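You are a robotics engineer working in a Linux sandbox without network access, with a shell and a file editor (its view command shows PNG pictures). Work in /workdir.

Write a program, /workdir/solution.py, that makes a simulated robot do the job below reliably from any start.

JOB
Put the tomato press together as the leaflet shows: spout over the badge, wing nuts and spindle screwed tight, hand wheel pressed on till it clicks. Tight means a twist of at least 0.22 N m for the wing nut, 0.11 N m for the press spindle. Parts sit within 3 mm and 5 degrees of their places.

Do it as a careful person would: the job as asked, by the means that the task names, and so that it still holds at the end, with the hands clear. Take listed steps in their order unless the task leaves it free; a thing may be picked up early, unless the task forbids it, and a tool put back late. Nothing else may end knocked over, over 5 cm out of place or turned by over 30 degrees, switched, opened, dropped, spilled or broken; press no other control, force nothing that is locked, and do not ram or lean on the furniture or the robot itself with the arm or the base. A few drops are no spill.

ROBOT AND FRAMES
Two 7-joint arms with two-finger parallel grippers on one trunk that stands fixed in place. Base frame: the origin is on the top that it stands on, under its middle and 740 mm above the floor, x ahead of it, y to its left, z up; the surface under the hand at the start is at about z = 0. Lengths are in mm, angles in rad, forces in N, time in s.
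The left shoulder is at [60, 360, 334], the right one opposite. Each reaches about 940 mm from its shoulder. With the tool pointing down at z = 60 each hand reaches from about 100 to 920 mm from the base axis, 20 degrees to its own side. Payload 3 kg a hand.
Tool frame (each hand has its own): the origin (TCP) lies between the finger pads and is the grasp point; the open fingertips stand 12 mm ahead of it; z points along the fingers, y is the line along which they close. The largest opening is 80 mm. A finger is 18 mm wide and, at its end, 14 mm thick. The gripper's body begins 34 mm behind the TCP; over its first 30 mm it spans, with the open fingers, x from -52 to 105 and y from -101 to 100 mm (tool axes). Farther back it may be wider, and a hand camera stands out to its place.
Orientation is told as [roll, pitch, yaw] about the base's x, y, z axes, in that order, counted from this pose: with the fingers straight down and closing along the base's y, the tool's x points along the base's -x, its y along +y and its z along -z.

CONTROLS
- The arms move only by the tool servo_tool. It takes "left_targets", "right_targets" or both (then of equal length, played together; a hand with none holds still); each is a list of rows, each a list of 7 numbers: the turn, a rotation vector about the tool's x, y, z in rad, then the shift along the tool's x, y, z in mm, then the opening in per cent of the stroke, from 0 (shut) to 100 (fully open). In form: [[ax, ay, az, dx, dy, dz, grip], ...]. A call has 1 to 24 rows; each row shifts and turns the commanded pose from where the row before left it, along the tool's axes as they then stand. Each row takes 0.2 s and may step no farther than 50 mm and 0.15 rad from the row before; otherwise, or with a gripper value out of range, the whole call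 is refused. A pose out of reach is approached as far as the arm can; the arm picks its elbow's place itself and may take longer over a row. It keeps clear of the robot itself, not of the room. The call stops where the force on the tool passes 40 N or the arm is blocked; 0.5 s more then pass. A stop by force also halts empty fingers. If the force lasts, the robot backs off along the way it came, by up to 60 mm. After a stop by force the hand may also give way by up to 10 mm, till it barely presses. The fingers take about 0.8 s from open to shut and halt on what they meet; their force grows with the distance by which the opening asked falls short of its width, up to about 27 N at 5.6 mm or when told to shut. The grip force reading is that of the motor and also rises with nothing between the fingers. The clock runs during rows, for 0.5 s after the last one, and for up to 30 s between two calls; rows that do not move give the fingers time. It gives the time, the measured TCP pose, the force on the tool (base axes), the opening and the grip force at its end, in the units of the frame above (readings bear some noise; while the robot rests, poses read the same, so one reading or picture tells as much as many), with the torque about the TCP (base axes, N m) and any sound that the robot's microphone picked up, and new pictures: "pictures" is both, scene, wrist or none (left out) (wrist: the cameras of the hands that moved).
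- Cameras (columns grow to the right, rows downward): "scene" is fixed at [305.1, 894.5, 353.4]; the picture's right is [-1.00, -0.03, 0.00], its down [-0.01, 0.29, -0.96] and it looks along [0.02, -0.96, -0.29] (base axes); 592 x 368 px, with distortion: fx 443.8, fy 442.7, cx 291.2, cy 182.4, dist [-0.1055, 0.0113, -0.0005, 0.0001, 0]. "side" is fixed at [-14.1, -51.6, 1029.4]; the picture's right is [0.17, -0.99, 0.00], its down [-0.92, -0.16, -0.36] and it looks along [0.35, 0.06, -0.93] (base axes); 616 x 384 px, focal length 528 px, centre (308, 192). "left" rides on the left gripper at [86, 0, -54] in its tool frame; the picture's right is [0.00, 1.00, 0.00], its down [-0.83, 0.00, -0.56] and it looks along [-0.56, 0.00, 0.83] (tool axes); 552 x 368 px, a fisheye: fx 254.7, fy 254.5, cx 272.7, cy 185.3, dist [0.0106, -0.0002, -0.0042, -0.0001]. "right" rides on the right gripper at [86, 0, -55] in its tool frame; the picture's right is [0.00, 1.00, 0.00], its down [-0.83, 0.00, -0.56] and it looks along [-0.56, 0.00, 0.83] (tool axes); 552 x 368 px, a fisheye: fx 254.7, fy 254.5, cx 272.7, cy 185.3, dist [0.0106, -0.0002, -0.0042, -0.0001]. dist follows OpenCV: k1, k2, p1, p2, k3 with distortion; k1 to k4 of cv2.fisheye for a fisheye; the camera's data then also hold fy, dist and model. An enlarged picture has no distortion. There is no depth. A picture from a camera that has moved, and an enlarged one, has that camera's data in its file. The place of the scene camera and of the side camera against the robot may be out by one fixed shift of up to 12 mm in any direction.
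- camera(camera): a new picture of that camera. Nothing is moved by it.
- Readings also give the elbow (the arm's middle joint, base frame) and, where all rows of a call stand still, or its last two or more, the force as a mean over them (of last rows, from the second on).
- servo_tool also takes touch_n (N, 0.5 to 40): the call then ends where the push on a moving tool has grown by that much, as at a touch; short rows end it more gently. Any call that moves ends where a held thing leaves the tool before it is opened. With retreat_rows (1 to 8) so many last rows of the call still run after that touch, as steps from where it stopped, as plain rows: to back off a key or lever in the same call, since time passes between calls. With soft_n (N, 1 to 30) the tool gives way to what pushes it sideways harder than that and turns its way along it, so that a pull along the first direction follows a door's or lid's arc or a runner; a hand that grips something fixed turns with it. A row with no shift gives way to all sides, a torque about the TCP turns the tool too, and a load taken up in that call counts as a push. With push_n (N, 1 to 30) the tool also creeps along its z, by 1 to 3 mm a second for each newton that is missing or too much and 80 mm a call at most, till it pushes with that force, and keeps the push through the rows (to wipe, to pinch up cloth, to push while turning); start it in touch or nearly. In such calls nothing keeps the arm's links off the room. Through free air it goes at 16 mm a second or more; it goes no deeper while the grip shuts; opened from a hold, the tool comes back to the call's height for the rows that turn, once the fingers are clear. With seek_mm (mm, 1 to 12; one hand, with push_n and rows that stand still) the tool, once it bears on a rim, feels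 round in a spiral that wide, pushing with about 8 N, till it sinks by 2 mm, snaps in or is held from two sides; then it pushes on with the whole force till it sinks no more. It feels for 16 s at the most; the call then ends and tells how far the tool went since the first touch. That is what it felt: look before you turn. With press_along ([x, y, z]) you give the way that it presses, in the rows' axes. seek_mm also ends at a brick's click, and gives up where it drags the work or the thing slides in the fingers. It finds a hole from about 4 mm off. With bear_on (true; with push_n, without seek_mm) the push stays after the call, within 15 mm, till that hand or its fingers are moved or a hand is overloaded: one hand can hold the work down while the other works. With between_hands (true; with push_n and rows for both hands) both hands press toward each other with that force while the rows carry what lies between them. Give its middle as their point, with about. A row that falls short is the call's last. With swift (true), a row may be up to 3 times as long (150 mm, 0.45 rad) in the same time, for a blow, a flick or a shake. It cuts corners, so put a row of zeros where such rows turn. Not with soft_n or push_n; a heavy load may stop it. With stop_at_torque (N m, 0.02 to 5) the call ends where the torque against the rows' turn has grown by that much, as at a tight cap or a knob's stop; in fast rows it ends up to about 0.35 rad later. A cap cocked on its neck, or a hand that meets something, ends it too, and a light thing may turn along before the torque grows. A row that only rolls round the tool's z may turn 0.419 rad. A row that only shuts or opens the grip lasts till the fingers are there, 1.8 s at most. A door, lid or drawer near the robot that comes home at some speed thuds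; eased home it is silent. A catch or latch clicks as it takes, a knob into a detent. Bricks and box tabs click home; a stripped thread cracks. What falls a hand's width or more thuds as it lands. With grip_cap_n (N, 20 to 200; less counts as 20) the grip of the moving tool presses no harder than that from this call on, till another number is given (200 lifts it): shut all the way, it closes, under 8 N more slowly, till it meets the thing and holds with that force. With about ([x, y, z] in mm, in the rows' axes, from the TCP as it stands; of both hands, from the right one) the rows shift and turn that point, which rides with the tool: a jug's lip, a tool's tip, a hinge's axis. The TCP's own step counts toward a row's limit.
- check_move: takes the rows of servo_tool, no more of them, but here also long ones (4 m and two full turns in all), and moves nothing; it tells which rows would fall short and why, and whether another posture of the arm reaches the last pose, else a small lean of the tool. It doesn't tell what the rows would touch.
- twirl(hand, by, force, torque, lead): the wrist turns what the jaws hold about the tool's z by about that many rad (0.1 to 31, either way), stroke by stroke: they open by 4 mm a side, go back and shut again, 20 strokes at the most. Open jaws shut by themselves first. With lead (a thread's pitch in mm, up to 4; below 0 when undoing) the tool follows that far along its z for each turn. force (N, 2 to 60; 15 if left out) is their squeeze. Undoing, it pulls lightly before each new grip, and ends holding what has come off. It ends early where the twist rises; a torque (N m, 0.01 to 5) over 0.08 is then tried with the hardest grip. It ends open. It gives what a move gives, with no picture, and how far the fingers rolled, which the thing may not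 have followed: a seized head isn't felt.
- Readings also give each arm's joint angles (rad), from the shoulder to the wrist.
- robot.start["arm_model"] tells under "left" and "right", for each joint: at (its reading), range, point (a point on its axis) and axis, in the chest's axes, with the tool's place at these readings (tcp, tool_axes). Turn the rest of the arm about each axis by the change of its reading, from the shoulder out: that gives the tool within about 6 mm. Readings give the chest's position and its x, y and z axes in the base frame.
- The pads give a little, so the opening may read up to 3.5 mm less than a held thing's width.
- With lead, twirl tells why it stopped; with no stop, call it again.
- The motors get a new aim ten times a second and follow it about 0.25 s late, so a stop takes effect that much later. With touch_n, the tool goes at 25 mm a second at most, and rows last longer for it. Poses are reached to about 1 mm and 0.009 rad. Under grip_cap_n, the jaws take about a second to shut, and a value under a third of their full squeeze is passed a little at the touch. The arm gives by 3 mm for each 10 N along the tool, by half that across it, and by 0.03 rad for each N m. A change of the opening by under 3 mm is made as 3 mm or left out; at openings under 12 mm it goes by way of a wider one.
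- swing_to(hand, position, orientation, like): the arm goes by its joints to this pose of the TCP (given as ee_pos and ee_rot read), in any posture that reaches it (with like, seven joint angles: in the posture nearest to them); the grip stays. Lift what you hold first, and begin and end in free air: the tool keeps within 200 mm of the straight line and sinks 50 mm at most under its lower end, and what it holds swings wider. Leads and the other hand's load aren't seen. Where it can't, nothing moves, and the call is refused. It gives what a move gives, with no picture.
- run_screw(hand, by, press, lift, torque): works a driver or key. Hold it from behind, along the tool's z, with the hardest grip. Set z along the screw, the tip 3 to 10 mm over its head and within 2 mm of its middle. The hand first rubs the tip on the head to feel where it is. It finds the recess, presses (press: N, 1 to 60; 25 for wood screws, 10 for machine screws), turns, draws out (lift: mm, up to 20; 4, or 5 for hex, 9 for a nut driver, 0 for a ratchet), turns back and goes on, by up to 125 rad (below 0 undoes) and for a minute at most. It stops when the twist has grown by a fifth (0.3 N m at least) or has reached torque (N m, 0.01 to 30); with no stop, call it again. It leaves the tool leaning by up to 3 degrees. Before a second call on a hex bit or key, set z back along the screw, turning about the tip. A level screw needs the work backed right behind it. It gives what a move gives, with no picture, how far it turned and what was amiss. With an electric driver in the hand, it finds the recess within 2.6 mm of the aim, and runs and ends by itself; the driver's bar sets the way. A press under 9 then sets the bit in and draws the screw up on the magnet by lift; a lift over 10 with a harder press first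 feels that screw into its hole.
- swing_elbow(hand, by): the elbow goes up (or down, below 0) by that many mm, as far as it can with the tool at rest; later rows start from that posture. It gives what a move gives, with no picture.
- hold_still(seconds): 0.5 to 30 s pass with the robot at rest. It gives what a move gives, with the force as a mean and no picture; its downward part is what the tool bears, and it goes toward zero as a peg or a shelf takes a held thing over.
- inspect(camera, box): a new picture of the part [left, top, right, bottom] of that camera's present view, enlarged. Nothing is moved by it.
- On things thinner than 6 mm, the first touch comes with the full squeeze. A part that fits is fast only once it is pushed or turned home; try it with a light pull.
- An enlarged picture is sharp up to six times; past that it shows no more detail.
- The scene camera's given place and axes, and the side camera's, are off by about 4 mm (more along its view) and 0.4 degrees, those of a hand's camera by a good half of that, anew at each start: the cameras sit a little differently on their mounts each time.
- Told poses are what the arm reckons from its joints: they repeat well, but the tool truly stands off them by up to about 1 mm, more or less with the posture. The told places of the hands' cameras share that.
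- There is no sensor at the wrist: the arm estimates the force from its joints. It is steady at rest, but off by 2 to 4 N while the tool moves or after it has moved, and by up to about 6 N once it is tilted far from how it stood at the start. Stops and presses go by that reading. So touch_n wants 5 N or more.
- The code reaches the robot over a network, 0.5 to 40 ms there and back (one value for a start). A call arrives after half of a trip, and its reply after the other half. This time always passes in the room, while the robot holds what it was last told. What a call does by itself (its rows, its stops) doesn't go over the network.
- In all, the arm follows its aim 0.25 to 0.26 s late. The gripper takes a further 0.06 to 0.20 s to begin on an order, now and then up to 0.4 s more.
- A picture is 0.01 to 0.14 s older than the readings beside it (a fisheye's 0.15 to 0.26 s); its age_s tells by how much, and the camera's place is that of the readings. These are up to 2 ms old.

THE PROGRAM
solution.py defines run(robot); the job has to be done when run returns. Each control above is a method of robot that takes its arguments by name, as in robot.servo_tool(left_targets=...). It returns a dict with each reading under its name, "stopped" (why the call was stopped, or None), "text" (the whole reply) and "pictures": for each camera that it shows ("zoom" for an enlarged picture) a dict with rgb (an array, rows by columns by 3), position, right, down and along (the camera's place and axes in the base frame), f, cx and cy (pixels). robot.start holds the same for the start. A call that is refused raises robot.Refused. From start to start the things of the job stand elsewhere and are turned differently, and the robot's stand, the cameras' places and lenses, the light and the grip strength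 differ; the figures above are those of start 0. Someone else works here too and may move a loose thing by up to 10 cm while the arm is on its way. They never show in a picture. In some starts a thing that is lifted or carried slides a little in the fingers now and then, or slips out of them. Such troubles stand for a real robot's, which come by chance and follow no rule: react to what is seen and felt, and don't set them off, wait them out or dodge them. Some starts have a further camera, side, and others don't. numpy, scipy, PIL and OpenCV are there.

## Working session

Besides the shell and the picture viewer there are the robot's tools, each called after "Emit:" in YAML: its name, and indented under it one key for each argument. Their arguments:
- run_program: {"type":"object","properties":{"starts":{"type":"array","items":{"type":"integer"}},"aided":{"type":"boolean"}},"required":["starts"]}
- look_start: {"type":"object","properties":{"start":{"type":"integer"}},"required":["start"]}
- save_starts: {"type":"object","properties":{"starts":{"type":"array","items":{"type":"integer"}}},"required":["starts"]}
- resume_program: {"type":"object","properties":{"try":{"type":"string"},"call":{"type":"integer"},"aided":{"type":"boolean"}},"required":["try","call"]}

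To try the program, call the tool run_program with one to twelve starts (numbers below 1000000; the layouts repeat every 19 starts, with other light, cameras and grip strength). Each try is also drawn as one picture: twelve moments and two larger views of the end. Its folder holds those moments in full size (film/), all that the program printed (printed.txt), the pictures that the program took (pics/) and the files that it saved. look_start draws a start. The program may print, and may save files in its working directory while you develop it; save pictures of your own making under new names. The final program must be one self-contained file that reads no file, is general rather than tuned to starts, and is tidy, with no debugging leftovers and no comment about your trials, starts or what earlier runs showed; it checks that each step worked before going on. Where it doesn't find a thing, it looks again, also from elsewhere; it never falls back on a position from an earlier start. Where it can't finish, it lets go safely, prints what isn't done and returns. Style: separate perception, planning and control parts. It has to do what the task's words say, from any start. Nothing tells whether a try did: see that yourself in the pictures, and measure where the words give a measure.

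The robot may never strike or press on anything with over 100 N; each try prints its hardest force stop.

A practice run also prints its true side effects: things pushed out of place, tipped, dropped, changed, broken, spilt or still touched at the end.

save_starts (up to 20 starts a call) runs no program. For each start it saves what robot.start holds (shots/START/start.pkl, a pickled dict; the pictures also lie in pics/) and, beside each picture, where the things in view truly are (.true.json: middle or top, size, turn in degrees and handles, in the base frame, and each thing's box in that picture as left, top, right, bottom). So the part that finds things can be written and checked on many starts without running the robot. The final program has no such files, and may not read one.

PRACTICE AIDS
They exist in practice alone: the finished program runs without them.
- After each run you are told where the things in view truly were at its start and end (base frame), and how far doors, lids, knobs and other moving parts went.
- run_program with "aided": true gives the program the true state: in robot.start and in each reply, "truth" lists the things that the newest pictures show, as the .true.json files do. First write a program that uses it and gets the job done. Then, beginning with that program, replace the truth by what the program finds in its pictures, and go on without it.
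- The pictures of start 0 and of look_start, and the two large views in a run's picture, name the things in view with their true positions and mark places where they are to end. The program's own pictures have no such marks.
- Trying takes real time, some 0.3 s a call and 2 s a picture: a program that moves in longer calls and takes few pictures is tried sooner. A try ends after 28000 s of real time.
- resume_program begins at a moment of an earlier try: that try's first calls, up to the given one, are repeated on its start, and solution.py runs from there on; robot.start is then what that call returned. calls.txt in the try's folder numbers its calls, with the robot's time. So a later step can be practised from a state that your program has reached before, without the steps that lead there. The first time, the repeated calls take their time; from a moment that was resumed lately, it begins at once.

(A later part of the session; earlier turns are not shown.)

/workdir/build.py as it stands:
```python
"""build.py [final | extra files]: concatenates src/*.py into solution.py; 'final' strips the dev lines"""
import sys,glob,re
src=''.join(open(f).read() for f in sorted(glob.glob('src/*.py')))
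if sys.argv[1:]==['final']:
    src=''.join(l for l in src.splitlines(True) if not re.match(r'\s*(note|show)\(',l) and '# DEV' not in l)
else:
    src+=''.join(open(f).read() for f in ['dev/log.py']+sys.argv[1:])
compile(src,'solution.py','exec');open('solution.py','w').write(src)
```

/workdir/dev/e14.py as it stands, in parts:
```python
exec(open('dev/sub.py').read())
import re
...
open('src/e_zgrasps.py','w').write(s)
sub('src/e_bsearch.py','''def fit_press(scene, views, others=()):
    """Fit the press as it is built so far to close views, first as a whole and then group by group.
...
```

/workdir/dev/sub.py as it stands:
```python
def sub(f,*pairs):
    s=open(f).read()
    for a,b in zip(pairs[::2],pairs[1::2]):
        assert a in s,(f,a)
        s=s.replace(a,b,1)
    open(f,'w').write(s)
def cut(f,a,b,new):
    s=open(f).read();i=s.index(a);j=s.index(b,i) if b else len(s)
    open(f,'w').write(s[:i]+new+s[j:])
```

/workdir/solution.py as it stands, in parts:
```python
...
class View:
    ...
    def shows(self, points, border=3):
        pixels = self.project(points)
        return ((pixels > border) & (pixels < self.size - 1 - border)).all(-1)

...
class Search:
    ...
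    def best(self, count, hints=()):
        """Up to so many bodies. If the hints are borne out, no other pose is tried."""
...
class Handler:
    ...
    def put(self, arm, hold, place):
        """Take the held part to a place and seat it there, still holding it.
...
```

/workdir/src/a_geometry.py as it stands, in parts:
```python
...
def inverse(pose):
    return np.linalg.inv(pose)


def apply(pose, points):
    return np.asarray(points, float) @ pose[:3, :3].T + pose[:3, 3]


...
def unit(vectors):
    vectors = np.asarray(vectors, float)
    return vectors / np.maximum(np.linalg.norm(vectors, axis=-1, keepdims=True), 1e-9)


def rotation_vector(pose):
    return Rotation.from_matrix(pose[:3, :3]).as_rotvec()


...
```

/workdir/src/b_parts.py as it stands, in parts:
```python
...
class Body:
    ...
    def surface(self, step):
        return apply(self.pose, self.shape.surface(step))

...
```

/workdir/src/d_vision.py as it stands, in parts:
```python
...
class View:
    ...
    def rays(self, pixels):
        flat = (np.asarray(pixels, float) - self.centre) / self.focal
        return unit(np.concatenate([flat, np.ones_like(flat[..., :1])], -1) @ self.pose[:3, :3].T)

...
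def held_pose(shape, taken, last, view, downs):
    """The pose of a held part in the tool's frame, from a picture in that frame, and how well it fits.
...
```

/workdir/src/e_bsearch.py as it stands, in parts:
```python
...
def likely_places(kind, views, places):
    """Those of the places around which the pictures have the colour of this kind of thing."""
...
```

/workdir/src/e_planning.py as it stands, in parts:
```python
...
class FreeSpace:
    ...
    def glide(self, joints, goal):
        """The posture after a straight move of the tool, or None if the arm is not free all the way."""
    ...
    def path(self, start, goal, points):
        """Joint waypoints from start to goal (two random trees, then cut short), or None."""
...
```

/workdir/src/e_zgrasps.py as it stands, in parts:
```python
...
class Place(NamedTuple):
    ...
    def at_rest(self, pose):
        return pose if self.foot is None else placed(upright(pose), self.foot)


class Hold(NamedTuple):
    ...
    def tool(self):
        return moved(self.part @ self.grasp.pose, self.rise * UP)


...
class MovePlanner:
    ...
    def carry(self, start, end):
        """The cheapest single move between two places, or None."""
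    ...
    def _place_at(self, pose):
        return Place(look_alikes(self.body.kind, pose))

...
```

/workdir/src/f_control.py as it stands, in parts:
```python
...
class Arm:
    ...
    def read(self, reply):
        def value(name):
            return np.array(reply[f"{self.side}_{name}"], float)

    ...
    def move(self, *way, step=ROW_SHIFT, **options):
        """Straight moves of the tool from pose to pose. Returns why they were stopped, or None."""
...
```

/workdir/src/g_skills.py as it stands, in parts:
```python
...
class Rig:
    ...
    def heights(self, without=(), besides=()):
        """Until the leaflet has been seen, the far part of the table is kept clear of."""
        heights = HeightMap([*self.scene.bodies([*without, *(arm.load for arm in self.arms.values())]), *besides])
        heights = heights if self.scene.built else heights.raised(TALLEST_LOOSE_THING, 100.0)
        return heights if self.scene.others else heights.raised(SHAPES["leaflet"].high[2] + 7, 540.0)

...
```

```bash
cd /workdir; for n in 1047 1154 1290 1666 2000; do sed -n "${n}p" solution.py; done; grep -n "def rays" -B2 -A8 src/*.py; grep -n "LEVEL\b" src/*.py dev/*.py | head; grep -n "def ball_height" -A14 src/*.py; grep -n "def measure_grip" -A24 src/*.py; sed -n 2240,2255p solution.py; grep -n "\.force\b" solution.py; grep -n "SAFE_LEANS" src/*.py; grep -n "rays(" dev/*.py
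```

```text
    points = apply(pose, shape.surface(round(float(min(shape.reach / 7, 3 * np.ptp([shape.low, shape.high], axis=0).min())), 1)))
        """carried: shapes, and their poses, that stand on the thing; without: bodies of the scene to leave out of account."""
        places = np.concatenate([likely_places(self.kind, self.views, level) for level in levels if len(level)] + [places[:0]])
                and all(self.glide(end, self.arm.tool(top)) is not None for end, top in ((start, path[0]), (goal, path[-1]))))
            if move and (not best or move.cost < best.cost) and self.carry(self._place_at(stand.at_rest(move.put.part)), goal):
src/d_vision.py-44-        return local[..., :2] / np.maximum(local[..., 2:], 1.0) * self.focal + self.centre
src/d_vision.py-45-
src/d_vision.py:46:    def rays(self, pixels):
src/d_vision.py-47-        flat = (np.asarray(pixels, float) - self.centre) / self.focal
src/d_vision.py-48-        return unit(np.concatenate([flat, np.ones_like(flat[..., :1])], -1) @ self.pose[:3, :3].T)
src/d_vision.py-49-
src/d_vision.py-50-    def shows(self, points, border=3):
src/d_vision.py-51-        pixels = self.project(points)
src/d_vision.py-52-        return ((pixels > border) & (pixels < self.size - 1 - border)).all(-1)
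src/d_vision.py-53-
src/d_vision.py-54-    def pixel_size(self, point):
src/d_vision.py:162:LEVEL = (1e-4, 1e-4, 0.5, 30.0, 30.0, 30.0)
dev/c1.py:12:        it=[[base.shape,base.pose,V,LEVEL]]
dev/m1.py:6:def it(k,vs,n=0,d=LEVEL): return [SHAPES[k],by[k][n].pose,[V[i] for i in vs],d]
dev/m2.py:7:    p=fit_pose(col,base@shift(x),V[8:11],doubt=LEVEL);print('col',(inverse(base)@p)[:3,3],profile(p,V[8:11],7,140,160,.2)[1])
dev/m2.py:17:tube=fit_pose(Shape(Round(9,0,34,bore=6.5)),shift(355,-255,8),[V[11],V[12],V[23],V[24]],(8,5,3,2,1,.5),LEVEL);print('tube',tube[:3,3],profile(tube,[V[11],V[12],V[23],V[24]],12,-3,45,.2)[1])
src/e_ascene.py:147:    def ball_height(self, centres, radius):
src/e_ascene.py-148-        """The lowest height that a ball's centre may have at each place."""
src/e_ascene.py-149-        size = self.CELL * self.BLOCK
src/e_ascene.py-150-        if ("ball", radius) not in self._grown:
src/e_ascene.py-151-            rows, columns = self.heights.shape
src/e_ascene.py-152-            coarse = self.heights.reshape(rows // self.BLOCK, self.BLOCK, -1, self.BLOCK).max((1, 3))
src/e_ascene.py-153-            n = int(radius / size) + 1
src/e_ascene.py-154-            padded, grown = np.pad(coarse, n), np.zeros_like(coarse)
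src/e_ascene.py-155-            for i, j in itertools.product(range(-n, n + 1), repeat=2):
src/e_ascene.py-156-                gap = max(0.0, math.hypot(i, j) - 0.7) * size
src/e_ascene.py-157-                if gap < radius:
src/e_ascene.py-158-                    window = padded[n + i:n + i + len(coarse), n + j:n + j + coarse.shape[1]]
src/e_ascene.py-159-                    grown = np.maximum(grown, window + math.sqrt(radius ** 2 - gap ** 2))
src/e_ascene.py-160-            self._grown["ball", radius] = grown
src/e_ascene.py-161-        grown = self._grown["ball", radius]
src/g_skills.py:277:    def measure_grip(self, arm):
src/g_skills.py-278-        """Measure how the held part sits in the fingers."""
src/g_skills.py-279-        body = arm.load
src/g_skills.py-280-        arm.rest()
src/g_skills.py-281-        view = arm.photo(apply(arm.pose @ arm.grip, body.shape.surface(9.0)), 8.0)
src/g_skills.py-282-        view.pose, view.blockers = inverse(arm.pose) @ view.pose, arm.blockers(np.eye(4))[:2]
src/g_skills.py-283-        grip, support = held_pose(body.shape, arm.first_grip, arm.grip, view, [arm.last_down, -arm.pose[2, :3]])
src/g_skills.py-284-        note("grip", body.kind, arm.gap, (grip @ inverse(arm.first_grip))[:3, 3], rotation_vector(grip @ inverse(arm.first_grip)), support)
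src/g_skills.py-285-        show([view], [(body.shape, grip)])
src/g_skills.py-286-        arm.grip, arm.last_down = grip, -arm.pose[2, :3]
src/g_skills.py-287-
src/g_skills.py-288-
src/g_skills.py-289-# ======================================================================================
src/g_skills.py-290-# Control IV: taking and placing parts
src/g_skills.py-291-# ======================================================================================
src/g_skills.py-292-
src/g_skills.py-293-class Handler:
src/g_skills.py-294-    """Picks parts up and sets them down."""
src/g_skills.py-295-
src/g_skills.py-296-    def __init__(self, rig, observer):
src/g_skills.py-297-        self.rig, self.scene, self.observer = rig, rig.scene, observer
src/g_skills.py-298-        self.fumbles = 0    # how often in a row the fingers have got no good grip
src/g_skills.py-299-
src/g_skills.py-300-    def approach(self, arm, body, hold, keep_upright=False):
src/g_skills.py-301-        """Hover over a part and look at it. Returns the tool's pose for the grip, or None if the part
        self.told_mount = placed(CAMERA_MOUNT, apply(inverse(self.pose), self.lens["position"]))
        self.mount_error, self.wood = np.eye(4), np.zeros(2)

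    def read(self, reply):
        def value(name):
            return np.array(reply[f"{self.side}_{name}"], float)

        self.reply = reply
        self.pose = pose_from_reading(value("ee_pos"), value("ee_rot"))
        self.joints, self.gap = value("joint angles"), float(value("finger_gap"))
        self.force, self.torque = value("ft_force"), value("torque")
        if self.load and self.gap < self.load_width / 4:
            lost, self.load = self.load, None
            lost.pose, lost.sure = moved(lost.pose, (self.pose[:3, 3] - lost.middle) * (1, 1, 0)), False
            raise Trouble(f"the {lost.kind} slipped out of the fingers")

2250:        self.force, self.torque = value("ft_force"), value("torque")
src/e_zgrasps.py:68:SAFE_LEANS = {"basin": (0.8, 1.15), "disc": (1.2,), "drum": (0.5,), "plate": (0.7,), "crossbar": (0.6,), "nut": (0.22, 0.44)}
src/e_zgrasps.py:455:    stands, leans = [], SAFE_LEANS.get(body.kind, ()) if tilt_of(body.pose) > 0.3 or body.kind == "nut" else ()
dev/c3.py:17:        d=v.rays(p);P=np.eye(3)-np.outer(d,d);A+=P;r+=P@(v.eye+[0,g/2,0])
dev/p4.py:4:    xs=np.arange(R,-R,-1/s);P=np.stack(np.broadcast_arrays(c[0]+xs[:,None],c[1]+xs[None],0.),-1)
dev/q6.py:4:    a=circle_of(72);P=np.stack(np.broadcast_arrays(rs[None,:,None]*np.cos(a),rs[None,:,None]*np.sin(a),zs[:,None,None]),-1);T=np.c_[-np.sin(a),np.cos(a),0*a]
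dev/util.py:20:    P=np.stack(np.broadcast_arrays(xs[:,None],ys[None],z*1.0),-1)
dev/vis.py:41:    P=np.stack(np.broadcast_arrays(rs[None,:,None]*np.cos(a),rs[None,:,None]*np.sin(a),zs[:,None,None]),-1);T=np.c_[-np.sin(a),np.cos(a),0*a]
dev/vis.py:50:    xs=np.arange(x0,x1,s);ys=np.arange(y1,y0,-s);P=np.stack(np.broadcast_arrays(xs[None],ys[:,None],0.),-1)
```

```bash
cd /workdir; cp -r src bak/src_12; cat > dev/e15.py <<'E'
exec(open('dev/sub.py').read())
sub('src/d_vision.py','''    def rays(self, pixels):
        flat = (np.asarray(pixels, float) - self.centre) / self.focal
        return unit(np.concatenate([flat, np.ones_like(flat[..., :1])], -1) @ self.pose[:3, :3].T)

''','')
sub('src/e_ascene.py','''            rows, columns = self.heights.shape
            coarse = self.heights.reshape(rows // self.BLOCK,''','''            coarse = self.heights.reshape(len(self.heights) // self.BLOCK,''')
sub('src/g_skills.py','''grip, support = held_pose(body.shape, arm.first_grip, arm.grip, view, [arm.last_down, -arm.pose[2, :3]])''','''grip, _ = held_pose(body.shape, arm.first_grip, arm.grip, view, [arm.last_down, -arm.pose[2, :3]])''',
'''rotation_vector(grip @ inverse(arm.first_grip)), support)''','''rotation_vector(grip @ inverse(arm.first_grip)), _)''')
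sub('src/e_bsearch.py','''    points = apply(pose, shape.surface(round(float(min(shape.reach / 7, 3 * np.ptp([shape.low, shape.high], axis=0).min())), 1)))
''','''    spacing = min(shape.reach / 7, 3 * np.ptp([shape.low, shape.high], axis=0).min())
    points = apply(pose, shape.surface(round(float(spacing), 1)))
''','''"""carried: shapes, and their poses, that stand on the thing; without: bodies of the scene to leave out of account."""''','''"""carried: shapes, and their poses, that stand on the thing; without: bodies to leave out of account."""''',
'''        places = np.concatenate([likely_places(self.kind, self.views, level) for level in levels if len(level)] + [places[:0]])
''','''        levels = [likely_places(self.kind, self.views, level) for level in levels if len(level)]
        places = np.concatenate(levels + [places[:0]])
''')
E
python3 dev/e15.py; sed -n 155,166p src/d_vision.py; grep -n 'self.force, self.torque' src/*.py; grep -n "glide(end, self.arm.tool(top))" -B4 -A2 src/*.py; grep -n "move.cost < best.cost) and self.carry" -B6 -A4 src/*.py; sed -n 62,70p src/e_zgrasps.py; grep -n "\.force\b" dev/*.py src/*.py
```

```text
FREE = (0.5, 0.5, 0.5, 30.0, 30.0, 30.0)
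LEVEL = (1e-4, 1e-4, 0.5, 30.0, 30.0, 30.0)


def fit_pose(shape, pose, views, spreads=(3.0, 1.5, 0.7, 0.35), doubt=FREE, others=(), about=None):
    """The pose near the given one at which the shape's edges lie on those of the pictures.
    doubt: how far the pose may be off, as turns and shifts (base axes) of a point of the shape;
    or their covariance."""
    prior, total = np.linalg.inv(doubt if np.ndim(doubt) == 2 else np.diag(np.square(doubt))), np.zeros(6)
    size_doubt = 0.45 / np.median(shape.high - shape.low)
src/f_control.py:42:        self.force, self.torque = value("ft_force"), value("torque")
src/e_planning.py-246-        room = min(9.0, self._room(self.arm.frames([start, goal])).min() - 1)
src/e_planning.py-247-        return (self.arm.slack(np.array(path)).min() > 0.03 and np.abs(np.diff(path, axis=0))[:, :6].max() < 0.8
src/e_planning.py-248-                and self.travel_free(path, points, 9.0, room).all() and self.arm.welcome(path)[1:-1].all()
src/e_planning.py-249-                and all(self._line_free(*ends, points) for ends in zip(path, path[1:]))
src/e_planning.py:250:                and all(self.glide(end, self.arm.tool(top)) is not None for end, top in ((start, path[0]), (goal, path[-1]))))
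src/e_planning.py-251-
src/e_planning.py-252-    def path(self, start, goal, points):
src/e_zgrasps.py-276-    def _by_way_of(self, start, stands, goal):
src/e_zgrasps.py-277-        best = None
src/e_zgrasps.py-278-        for stand in stands:
src/e_zgrasps.py-279-            if best and best.cost < stand.cost + 6:
src/e_zgrasps.py-280-                break
src/e_zgrasps.py-281-            move = self.carry(start, stand)
src/e_zgrasps.py:282:            if move and (not best or move.cost < best.cost) and self.carry(self._place_at(stand.at_rest(move.put.part)), goal):
src/e_zgrasps.py-283-                best = move
src/e_zgrasps.py-284-        return best
src/e_zgrasps.py-285-
src/e_zgrasps.py-286-    def first_move(self, goal, stands, spots):
    "wheel": pinches((0, 0, 20), 56, SLIGHT_LEANS + (-45,), depths=(PAD_MIDDLE, 6.0)),
}
# With the fingers on both sides of its hub, a wing nut is turned by its wings as with a spanner.
WING_FORK = pinches((0, 0, 12.6), 18.5, (0,), depths=(PAD_MIDDLE,))
FORK_LAG = 0.65    # how far the wings then trail behind the hand
# How far a part may lean on the edge of its underside, and still fall back upright when it is let go.
SAFE_LEANS = {"basin": (0.8, 1.15), "disc": (1.2,), "drum": (0.5,), "plate": (0.7,), "crossbar": (0.6,), "nut": (0.22, 0.44)}


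dev/x3.py:25:            L.rest();print('      ',(L.pose-goal)[:3,3].round(1),rotation_vector(L.pose@inverse(goal)).round(3),L.force,L.torque)
dev/z4.py:16:    arm.shut_gently(41.5);note('shut',arm.gap,arm.force,arm.joints)
dev/z4.py:18:        r=robot.twirl(hand=side,by=by,force=15,lead=1.25,torque=0.3);arm.read(r);note(brief(r),arm.pose[:3,3],arm.gap,arm.joints,arm.force,arm.torque)
dev/z5.py:4:    arm.rows([[0,0,-0.35,0,0,0]]*4);arm.set_opening(18);arm.rest(1);note('fork',arm.gap,arm.force,arm.torque,math.degrees(yaw_of(arm.pose)))
dev/z5.py:6:        arm.rows([[0,0,0.1 if k<6 else 0.05,0,0,0]]);a=arm.torque[2];arm.rest(.5);note(k,arm.gap,'tool yaw %.1f'%math.degrees(yaw_of(arm.pose)),arm.force,a,arm.torque[2],brief(arm.reply))
src/f_control.py:42:        self.force, self.torque = value("ft_force"), value("torque")
src/f_control.py:105:            note("touch", self.pose[2, 3] - height, self.force)
src/f_control.py:113:        note("seek", self.pose[:3, 3], self.force, self.reply["text"].split("\n")[0][:200], self.reply["stopped"])
src/g_skills.py:330:        note("down", bool(stop), arm.pose[:3, 3] - tool[:3, 3], arm.force)
src/g_skills.py:335:            note("grounded", bool(stop), arm.pose[:3, 3] - tool[:3, 3], arm.force)
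src/g_skills.py:343:        note("shut", arm.gap, arm.force)
src/g_skills.py:389:        note("inserted", apply(arm.pose, arm.grip[:3, 3]) - target[:3, 3], arm.force, arm.torque)
src/g_skills.py:437:        note("open", arm.gap, arm.force)
src/g_skills.py:502:        note("push", arm.pose[:3, 3], arm.force, arm.reply.get("heard"))
src/g_skills.py:512:        note("pull", holds, arm.pose[:3, 3], arm.force)
```

```bash
cd /workdir; cat > dev/e16.py <<'E'
exec(open('dev/sub.py').read())
sub('src/d_vision.py','LEVEL = (1e-4, 1e-4, 0.5, 30.0, 30.0, 30.0)\n','')
sub('src/f_control.py','''        self.force, self.torque = value("ft_force"), value("torque")
''','''        self.torque = value("torque")
        self.force = value("ft_force")  # DEV
''')
sub('src/e_planning.py','''                and all(self.glide(end, self.arm.tool(top)) is not None for end, top in ((start, path[0]), (goal, path[-1]))))
''','''                and self.glide(start, self.arm.tool(path[0])) is not None
                and self.glide(goal, self.arm.tool(path[-1])) is not None)
''')
sub('src/e_zgrasps.py','''            if move and (not best or move.cost < best.cost) and self.carry(self._place_at(stand.at_rest(move.put.part)), goal):
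''','''            cheaper = move and (not best or move.cost < best.cost)
            if cheaper and self.carry(self._place_at(stand.at_rest(move.put.part)), goal):
''','''SAFE_LEANS = {"basin": (0.8, 1.15), "disc": (1.2,), "drum": (0.5,), "plate": (0.7,), "crossbar": (0.6,), "nut": (0.22, 0.44)}
''','''SAFE_LEANS = {"basin": (0.8, 1.15), "disc": (1.2,), "drum": (0.5,), "plate": (0.7,), "crossbar": (0.6,),
              "nut": (0.22, 0.44)}
''')
E
python3 dev/e16.py; python3 build.py final; python3 dev/lint.py; awk 'length>125' solution.py | wc -l; grep -n "^import\|^from" solution.py; sed -n 1,30p solution.py; grep -n "print(" solution.py; cat src/h_task.py
```

```text
UNUSED def run
UNUSED global run
UNUSED arg edges eye
0
1:import copy
2:import functools
3:import itertools
4:import math
5:import time
6:from collections import Counter
7:from typing import NamedTuple
9:import cv2
10:import numpy as np
11:from scipy.spatial.transform import Rotation
import copy
import functools
import itertools
import math
import time
from collections import Counter
from typing import NamedTuple

import cv2
import numpy as np
from scipy.spatial.transform import Rotation


# ======================================================================================
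# Geometry: rigid transforms (4 x 4 matrices, mm) and simple solids
# ======================================================================================

UP = np.array([0.0, 0.0, 1.0])


def shift(x=0.0, y=0.0, z=0.0):
    pose = np.eye(4)
    pose[:3, 3] = x, y, z
    return pose


def turn(vector):
    pose = np.eye(4)
    pose[:3, :3] = cv2.Rodrigues(np.asarray(vector, float))[0]
    return pose
2965:                print(f"At the {fit.kind}: {trouble}. Looking again.")
3100:        print(f"The {body.kind} lies where no hand gets at it. Opening the press again.")
3188:        print("The press is put together.")
3190:        print(f"Stopped, as {trouble}. Not done: {', '.join(fit.kind for fit in assembler.scene.steps_left())}.")
3194:        print(f"The hands could not be taken away, as {trouble}.")


# ======================================================================================
# The job, step by step
# ======================================================================================

class Assembler:
    """Carries out the leaflet's steps, and goes on from whatever it finds when one goes wrong."""

    ACTIONS_PER_STEP, MOVES_PER_PART, TROUBLES_OF_A_KIND = 60, 9, 4
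    PATIENCE = 2400.0  # seconds of computing after which no more trouble is looked into
    SEATED = 2.0       # a part that is seen within this height of its seat counts as seated
    CROWDING = 130.0   # loose parts that are nearer than this to each other may keep a hand away

    def __init__(self, robot):
        self.scene, self.refusal = Scene(), robot.Refused
        self.rig = Rig(robot, self.scene)
        self.observer = Observer(self.rig)
        self.handler = Handler(self.rig, self.observer)
        self.fastener = Fastener()
        self.astray = None    # the kind of a part that has fallen where the press has to be opened for it

    def prepare(self):
        for arm in self.rig.arms.values():
            arm.move(placed(arm.pose, [430, max(arm.pose[1, 3], -350), 370]))
            for _ in range(3):
                if arm.calibrate():
                    break
                arm.move(moved(arm.pose, (-40, 0, 0)))
        self.observer.survey({fit.kind for fit in LEAFLET_STEPS})
        if not self.scene.built:
            raise Trouble("the base of the press is nowhere to be seen")

    def assemble(self):
        actions, troubles, in_doubt = Counter(), Counter(), False
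        deadline = time.process_time() + self.PATIENCE
        while self.scene.steps_left():
            fit = self.scene.steps_left()[0]
            if not actions[fit]: save_state(fit.kind, self.rig)    # DEV
            actions[fit] += 1
            if actions[fit] > self.ACTIONS_PER_STEP:
                raise Trouble(f"the {fit.kind} does not come to sit as it should")
            try:
                if in_doubt:
                    self.hands_up()
                    self.observer.survey({fit.kind, self.astray} | {b.kind for b in self.scene.loose if not b.sure})
                    save_state("surveyed", self.rig, self.astray)    # DEV
                    in_doubt = False
                done = self.rescue(fit) if self.astray else self.advance(fit)
                if done:
                    self.scene.build(done)
            except (Trouble, self.refusal) as trouble:
                troubles[fit, str(trouble)] += 1
                in_doubt = in_doubt or not isinstance(trouble, NoWay)
                note("TROUBLE", trouble)
                if troubles[fit, str(trouble)] == self.TROUBLES_OF_A_KIND or time.process_time() > deadline:
                    raise
                print(f"At the {fit.kind}: {trouble}. Looking again.")

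    def advance(self, fit):
        """Do the next thing that this step needs. Returns the part once it is seen to be in place and fast."""
        if any(self.lay_aside(body) for body in self.in_the_way(fit)):
            return None
        holder = self.rig.holder()
        bodies = [holder.load] if holder else self.scene.at_press(fit.kind) or self.scene.of_kind(fit.kind)
        if not bodies or bodies[0].kind != fit.kind:
            raise Trouble(f"no {fit.kind} is at hand")
        body = min(bodies, key=lambda body: height_over_seat(body, fit, self.scene))
        height = math.inf if holder else height_over_seat(body, fit, self.scene)
        near = not holder and np.linalg.norm((body.middle - seat_of(fit, self.scene)[:3, 3])[:2]) < 15
        if near and not body.examined:
            return self.observer.examine(self.observer.go_above(body), body)
        if height > fit.stand_off + self.SEATED:
            return self.bring(fit, bodies)
        if fit.stand_off:
            return self.fasten(fit, body, height)
        return self.check(self.observer.go_above(body), body, fit)

    def rescue(self, fit):
        """Do the next thing that is needed to get at the part that has gone astray: take parts off, the last one first."""
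        if self.rig.holder():
            if not self.lay_aside(self.rig.holder().load):
                raise Trouble("there is nowhere to put down what is in the fingers")
            return
        seated = [body for body in self.scene.of_kind(fit.kind)
                  if height_over_seat(body, fit, self.scene) < fit.stand_off + self.SEATED]
        strays = [body for body in self.scene.at_press(self.astray) if body not in seated]
        note("RESCUE", self.astray, fit.kind, len(strays), len(seated))
        if not strays:
            self.astray = None
        elif not strays[0].examined:
            self.look_closer(strays[0])
        elif not (self.lay_aside(strays[0]) or self.push_aside(strays[0])):
            if seated:
                self.take_off(fit, seated[0])
            elif self.scene.built[1:]:
                self.scene.unbuild()
            else:
                raise Trouble(f"neither hand gets at the {self.astray}")

    def check(self, arm, body, fit):
        """Look at a part. Returns it if it is on its seat."""
        self.observer.examine(arm, body)
        note("CHECK", fit.kind, (inverse(self.scene.part(fit.mate).pose) @ body.pose)[:3, 3] - fit.seat, yaw_of(inverse(self.scene.built[0].pose) @ body.pose), height_over_seat(body, fit, self.scene))
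        if height_over_seat(body, fit, self.scene) > self.SEATED:
            return None
        seat = seat_of(fit, self.scene)
        body.pose = placed(body.upright_pose, [*(body.upright_pose if fit.play else seat)[:2, 3], seat[2, 3]])
        if fit.kind == "crossbar":
            body.pose = nearest_alike(fit.kind, seat, body.pose)
        return body

    def plan(self, body, goal, without=(), besides=()):
        holder = self.rig.holder()
        held = holder and (holder.side, Grasp(inverse(holder.grip), holder.gap + 1.0))
        return plan_move(body, goal, self.scene, self.rig.working_spaces([body, *without], besides), held)

    def carry(self, body, move):
        """Take a part to where the move ends. Returns the arm that then holds it there, or None."""
        note("=====", body.kind, move.side, "held" if self.rig.holder() else body.middle, math.degrees(math.acos(-min(move.pick.grasp.pose[2, 2], 1) * .99999)), move.pick.grasp.width, move.cost, move.put.part[:3, 3], tilt_of(move.put.part), move.pick.opening, move.put.opening, move.put.rise)
        arm, body.snug = self.rig.take_turn(move.side), False
        if not arm.load:
            tool = self.handler.approach(arm, body, move.pick)
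            if tool is None or not self.handler.pick(arm, body, move.pick, tool):
                return None
        return arm if self.handler.put(arm, move.put, move.place) else None

    def in_the_way(self, fit):
        """The parts of later steps that are in the fingers, on this step's part or on the press,
        or that the crossbar would shut in."""
        if self.rig.holder():
            return [body for body in [self.rig.holder().load] if body.kind != fit.kind]
        later, base = [body for body in self.scene.loose if body.kind != fit.kind], self.scene.built[0]
        found = [rider for body in self.scene.of_kind(fit.kind) for rider in self.scene.riders(body)]
        found += [body for body in later if base.covers(body.middle) and body.middle[2] > BASE_TOP]
        if fit.kind == "crossbar":
            crossbar = Body(fit.kind, seat_of(fit, self.scene))
            found += [body for body in later
                      if crossbar.covers(body.middle, -SHUT_IN) and not self.plan(body, None, besides=[crossbar])]
        return found

    def lay_aside(self, body):
        """Move a part to an open spot. Returns whether there is a way to do so."""
        move = self.plan(body, None)
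        arm = move and self.carry(body, move)
        if arm:
            self.handler.let_go(arm, move.put)
        return bool(move)

    def push_aside(self, body):
        """Slide a part to where it lies less cramped. Returns whether there is a way to do so."""
        push = body.moves < self.MOVES_PER_PART and plan_push(body, self.scene, self.rig.working_spaces([body]))
        if push:
            note("===== push", body.kind, body.middle, push[0], push[2], push[1].tool[:3, 2])
            self.handler.nudge(self.rig.take_turn(push[0]), body, *push[1:])
        return bool(push)

    def bring(self, fit, bodies):
        """Make one move toward the goal with the handiest of these parts."""
        goal = goal_of(fit, self.scene)
        plans = [(move, body) for body in bodies for move in [self.plan(body, goal)] if move]
        if not plans:
            return self.make_way(min(bodies, key=lambda body: body.examined))
        move, body = min(plans, key=lambda plan: (plan[0].place is not goal, plan[0].cost))
        arm = self.carry(body, move)
        if not arm:
            return None
        if move.place is goal and goal.straight:
            return self.drive_home(arm, body, fit, move.put, fit.stand_off)
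        if move.place is goal and fit.play:
            self.handler.centre(arm)
        self.handler.let_go(arm, move.put)
        return None

    def look_closer(self, body):
        self.observer.examine(self.observer.go_above(body), body)
        self.scene.set_down(body)

    def make_way(self, body):
        """No way was found to take this part to its place. Perhaps it lies otherwise than it seemed from afar,
        or something keeps the hands from it, or it would be easier to take from somewhere else."""
        if self.rig.holder():
            raise Trouble(f"there is nowhere to put the {body.kind} down")
        if not body.examined:
            return self.look_closer(body)
        if body.moves < self.MOVES_PER_PART and self.lay_aside(body):
            return None
        neighbours = sorted((other for other in self.scene.loose if other is not body
                             and np.linalg.norm(other.middle - body.middle) < self.CROWDING + other.shape.reach),
                            key=lambda other: np.linalg.norm(other.middle - body.middle))
        if neighbours and self.plan(body, None, neighbours) and any(map(self.lay_aside, neighbours)):
            return None
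        if self.push_aside(body):
            return None
        if body not in self.scene.at_press(body.kind):
            raise Trouble(f"no way was found to take the {body.kind} to its place")
        print(f"The {body.kind} lies where no hand gets at it. Opening the press again.")
        self.astray = body.kind
        return None

    def take_from_above(self, fit, body, height, by_wings):
        """Put a hand on a part that stands on its seat, in line with it. Returns the arm and its hold, or None twice."""
        found = MovePlanner(body, self.rig.working_spaces([body]), WING_FORK if by_wings else None).hold_from_above()
        if not found:
            raise Trouble(f"neither hand gets above the {fit.kind}")
        note("===== fasten", fit.kind, height, found[0], found[1].cost, found[1].joints)
        arm, hold = self.rig.take_turn(found[0]), found[1]
        tool = self.handler.approach(arm, body, hold, keep_upright=True)
        if tool is None or abs(height_over_seat(body, fit, self.scene) - height) > self.SEATED:
            return None, None
        self.handler.reach(arm, body, tool)
        if by_wings:
            arm.set_opening(hold.grasp.width)
        elif not self.handler.close_on(arm, body, hold):
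            return None, None
        return arm, hold

    def fasten(self, fit, body, height):
        """Drive on a part that has been started on its seat."""
        body.snug = body.snug and height < self.SEATED
        arm, hold = self.take_from_above(fit, body, height, fit.kind == "nut" and body.snug)
        return arm and self.drive_home(arm, body, fit, hold, height)

    def take_off(self, fit, body):
        """Do the next thing that is needed to get a part off its seat."""
        height = height_over_seat(body, fit, self.scene)
        if not fit.thread:
            if not self.lay_aside(body):
                raise Trouble(f"the {fit.kind} cannot be taken off again")
            return
        by_wings = fit.kind == "nut" and body.snug and height < self.SEATED
        arm, hold = self.take_from_above(fit, body, height, by_wings)
        if not arm:
            return
        body.snug = not by_wings
        if by_wings:
            self.fastener.loosen(arm)
        elif self.fastener.run_up(arm, fit.thread, fit.stand_off - height):
            arm.opening, body.pose = 0.0, arm.pose @ inverse(hold.grasp.pose)
            arm.take(body, inverse(hold.grasp.pose))
            self.handler.lift(arm, hold, arm.model.tool(hold.hover)[2, 3] + fit.stand_off)
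            return
        body.pose = placed(upright(arm.pose @ inverse(hold.grasp.pose)), body.pose[:3, 3])
        self.handler.let_go(arm, hold._replace(opening=max(hold.opening, arm.opening)))
        self.observer.examine(arm, body)

    def drive_home(self, arm, body, fit, hold, height):
        """Press, spin down or tighten the part in the fingers. Returns it if it is then fast on its seat."""
        fast = False
        if not fit.thread:
            fast = self.fastener.press(arm)
        elif body.snug:
            fast = body.snug = self.fastener.tighten(arm, fit.thread)
        else:
            body.snug = self.fastener.run_down(arm, fit.thread, height)
        body.pose = placed(upright(arm.pose @ inverse(hold.grasp.pose)), seat_of(fit, self.scene)[:3, 3])
        if hold.grasp is WING_FORK[0]:
            body.pose = body.pose @ rot_z(FORK_LAG)
            arm.rows([[0, 0, -FORK_LAG / 3, 0, 0, 0]] * 3)
        self.handler.let_go(arm, hold._replace(opening=max(hold.opening, arm.opening)))
        seated = self.check(arm, body, fit)
        return seated if fast else None

    def hands_up(self):
        """Open the fingers that hold no part, and lift both hands clear of everything."""
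        for arm in self.rig.arms.values():
            if not arm.load and arm.opening < arm.gap - 1:
                arm.set_opening(min(arm.gap + 9, FULL_GAP))
            self.rig.rise(arm, self.rig.spaces(arm))

    def retire(self):
        """Lay down what is still held, and take both hands away."""
        self.hands_up()
        for _ in range(3):
            if self.rig.holder():
                self.lay_aside(self.rig.holder().load)
        for arm in self.rig.arms.values():
            self.rig.park(arm)


def run(robot):
    robot = Counted(robot)    # DEV
    assembler = Assembler(robot)
    try:
        assembler.prepare()
        assembler.assemble()
        print("The press is put together.")
    except (Trouble, robot.Refused) as trouble:
        print(f"Stopped, as {trouble}. Not done: {', '.join(fit.kind for fit in assembler.scene.steps_left())}.")
    try:
        assembler.retire()
    except (Trouble, robot.Refused) as trouble:
        print(f"The hands could not be taken away, as {trouble}.")
```

```bash
cd /workdir; python3 - <<'E'
f='src/a_geometry.py'; s=open(f).read()
s='''"""Puts the tomato press together as its leaflet shows.

Perception fits models of the parts to the edges in the hands' pictures, planning chooses hand, grip and path,
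and control carries out one move at a time. Each part is looked at again before the next one follows.
"""

'''+s
open(f,'w').write(s)
E
python3 build.py final; head -12 solution.py; cp solution.py bak/final_D.py; cp -r src bak/src_13
```

```text
"""Puts the tomato press together as its leaflet shows.

Perception fits models of the parts to the edges in the hands' pictures, planning chooses hand, grip and path,
and control carries out one move at a time. Each part is looked at again before the next one follows.
"""

import copy
import functools
import itertools
import math
import time
from collections import Counter
```

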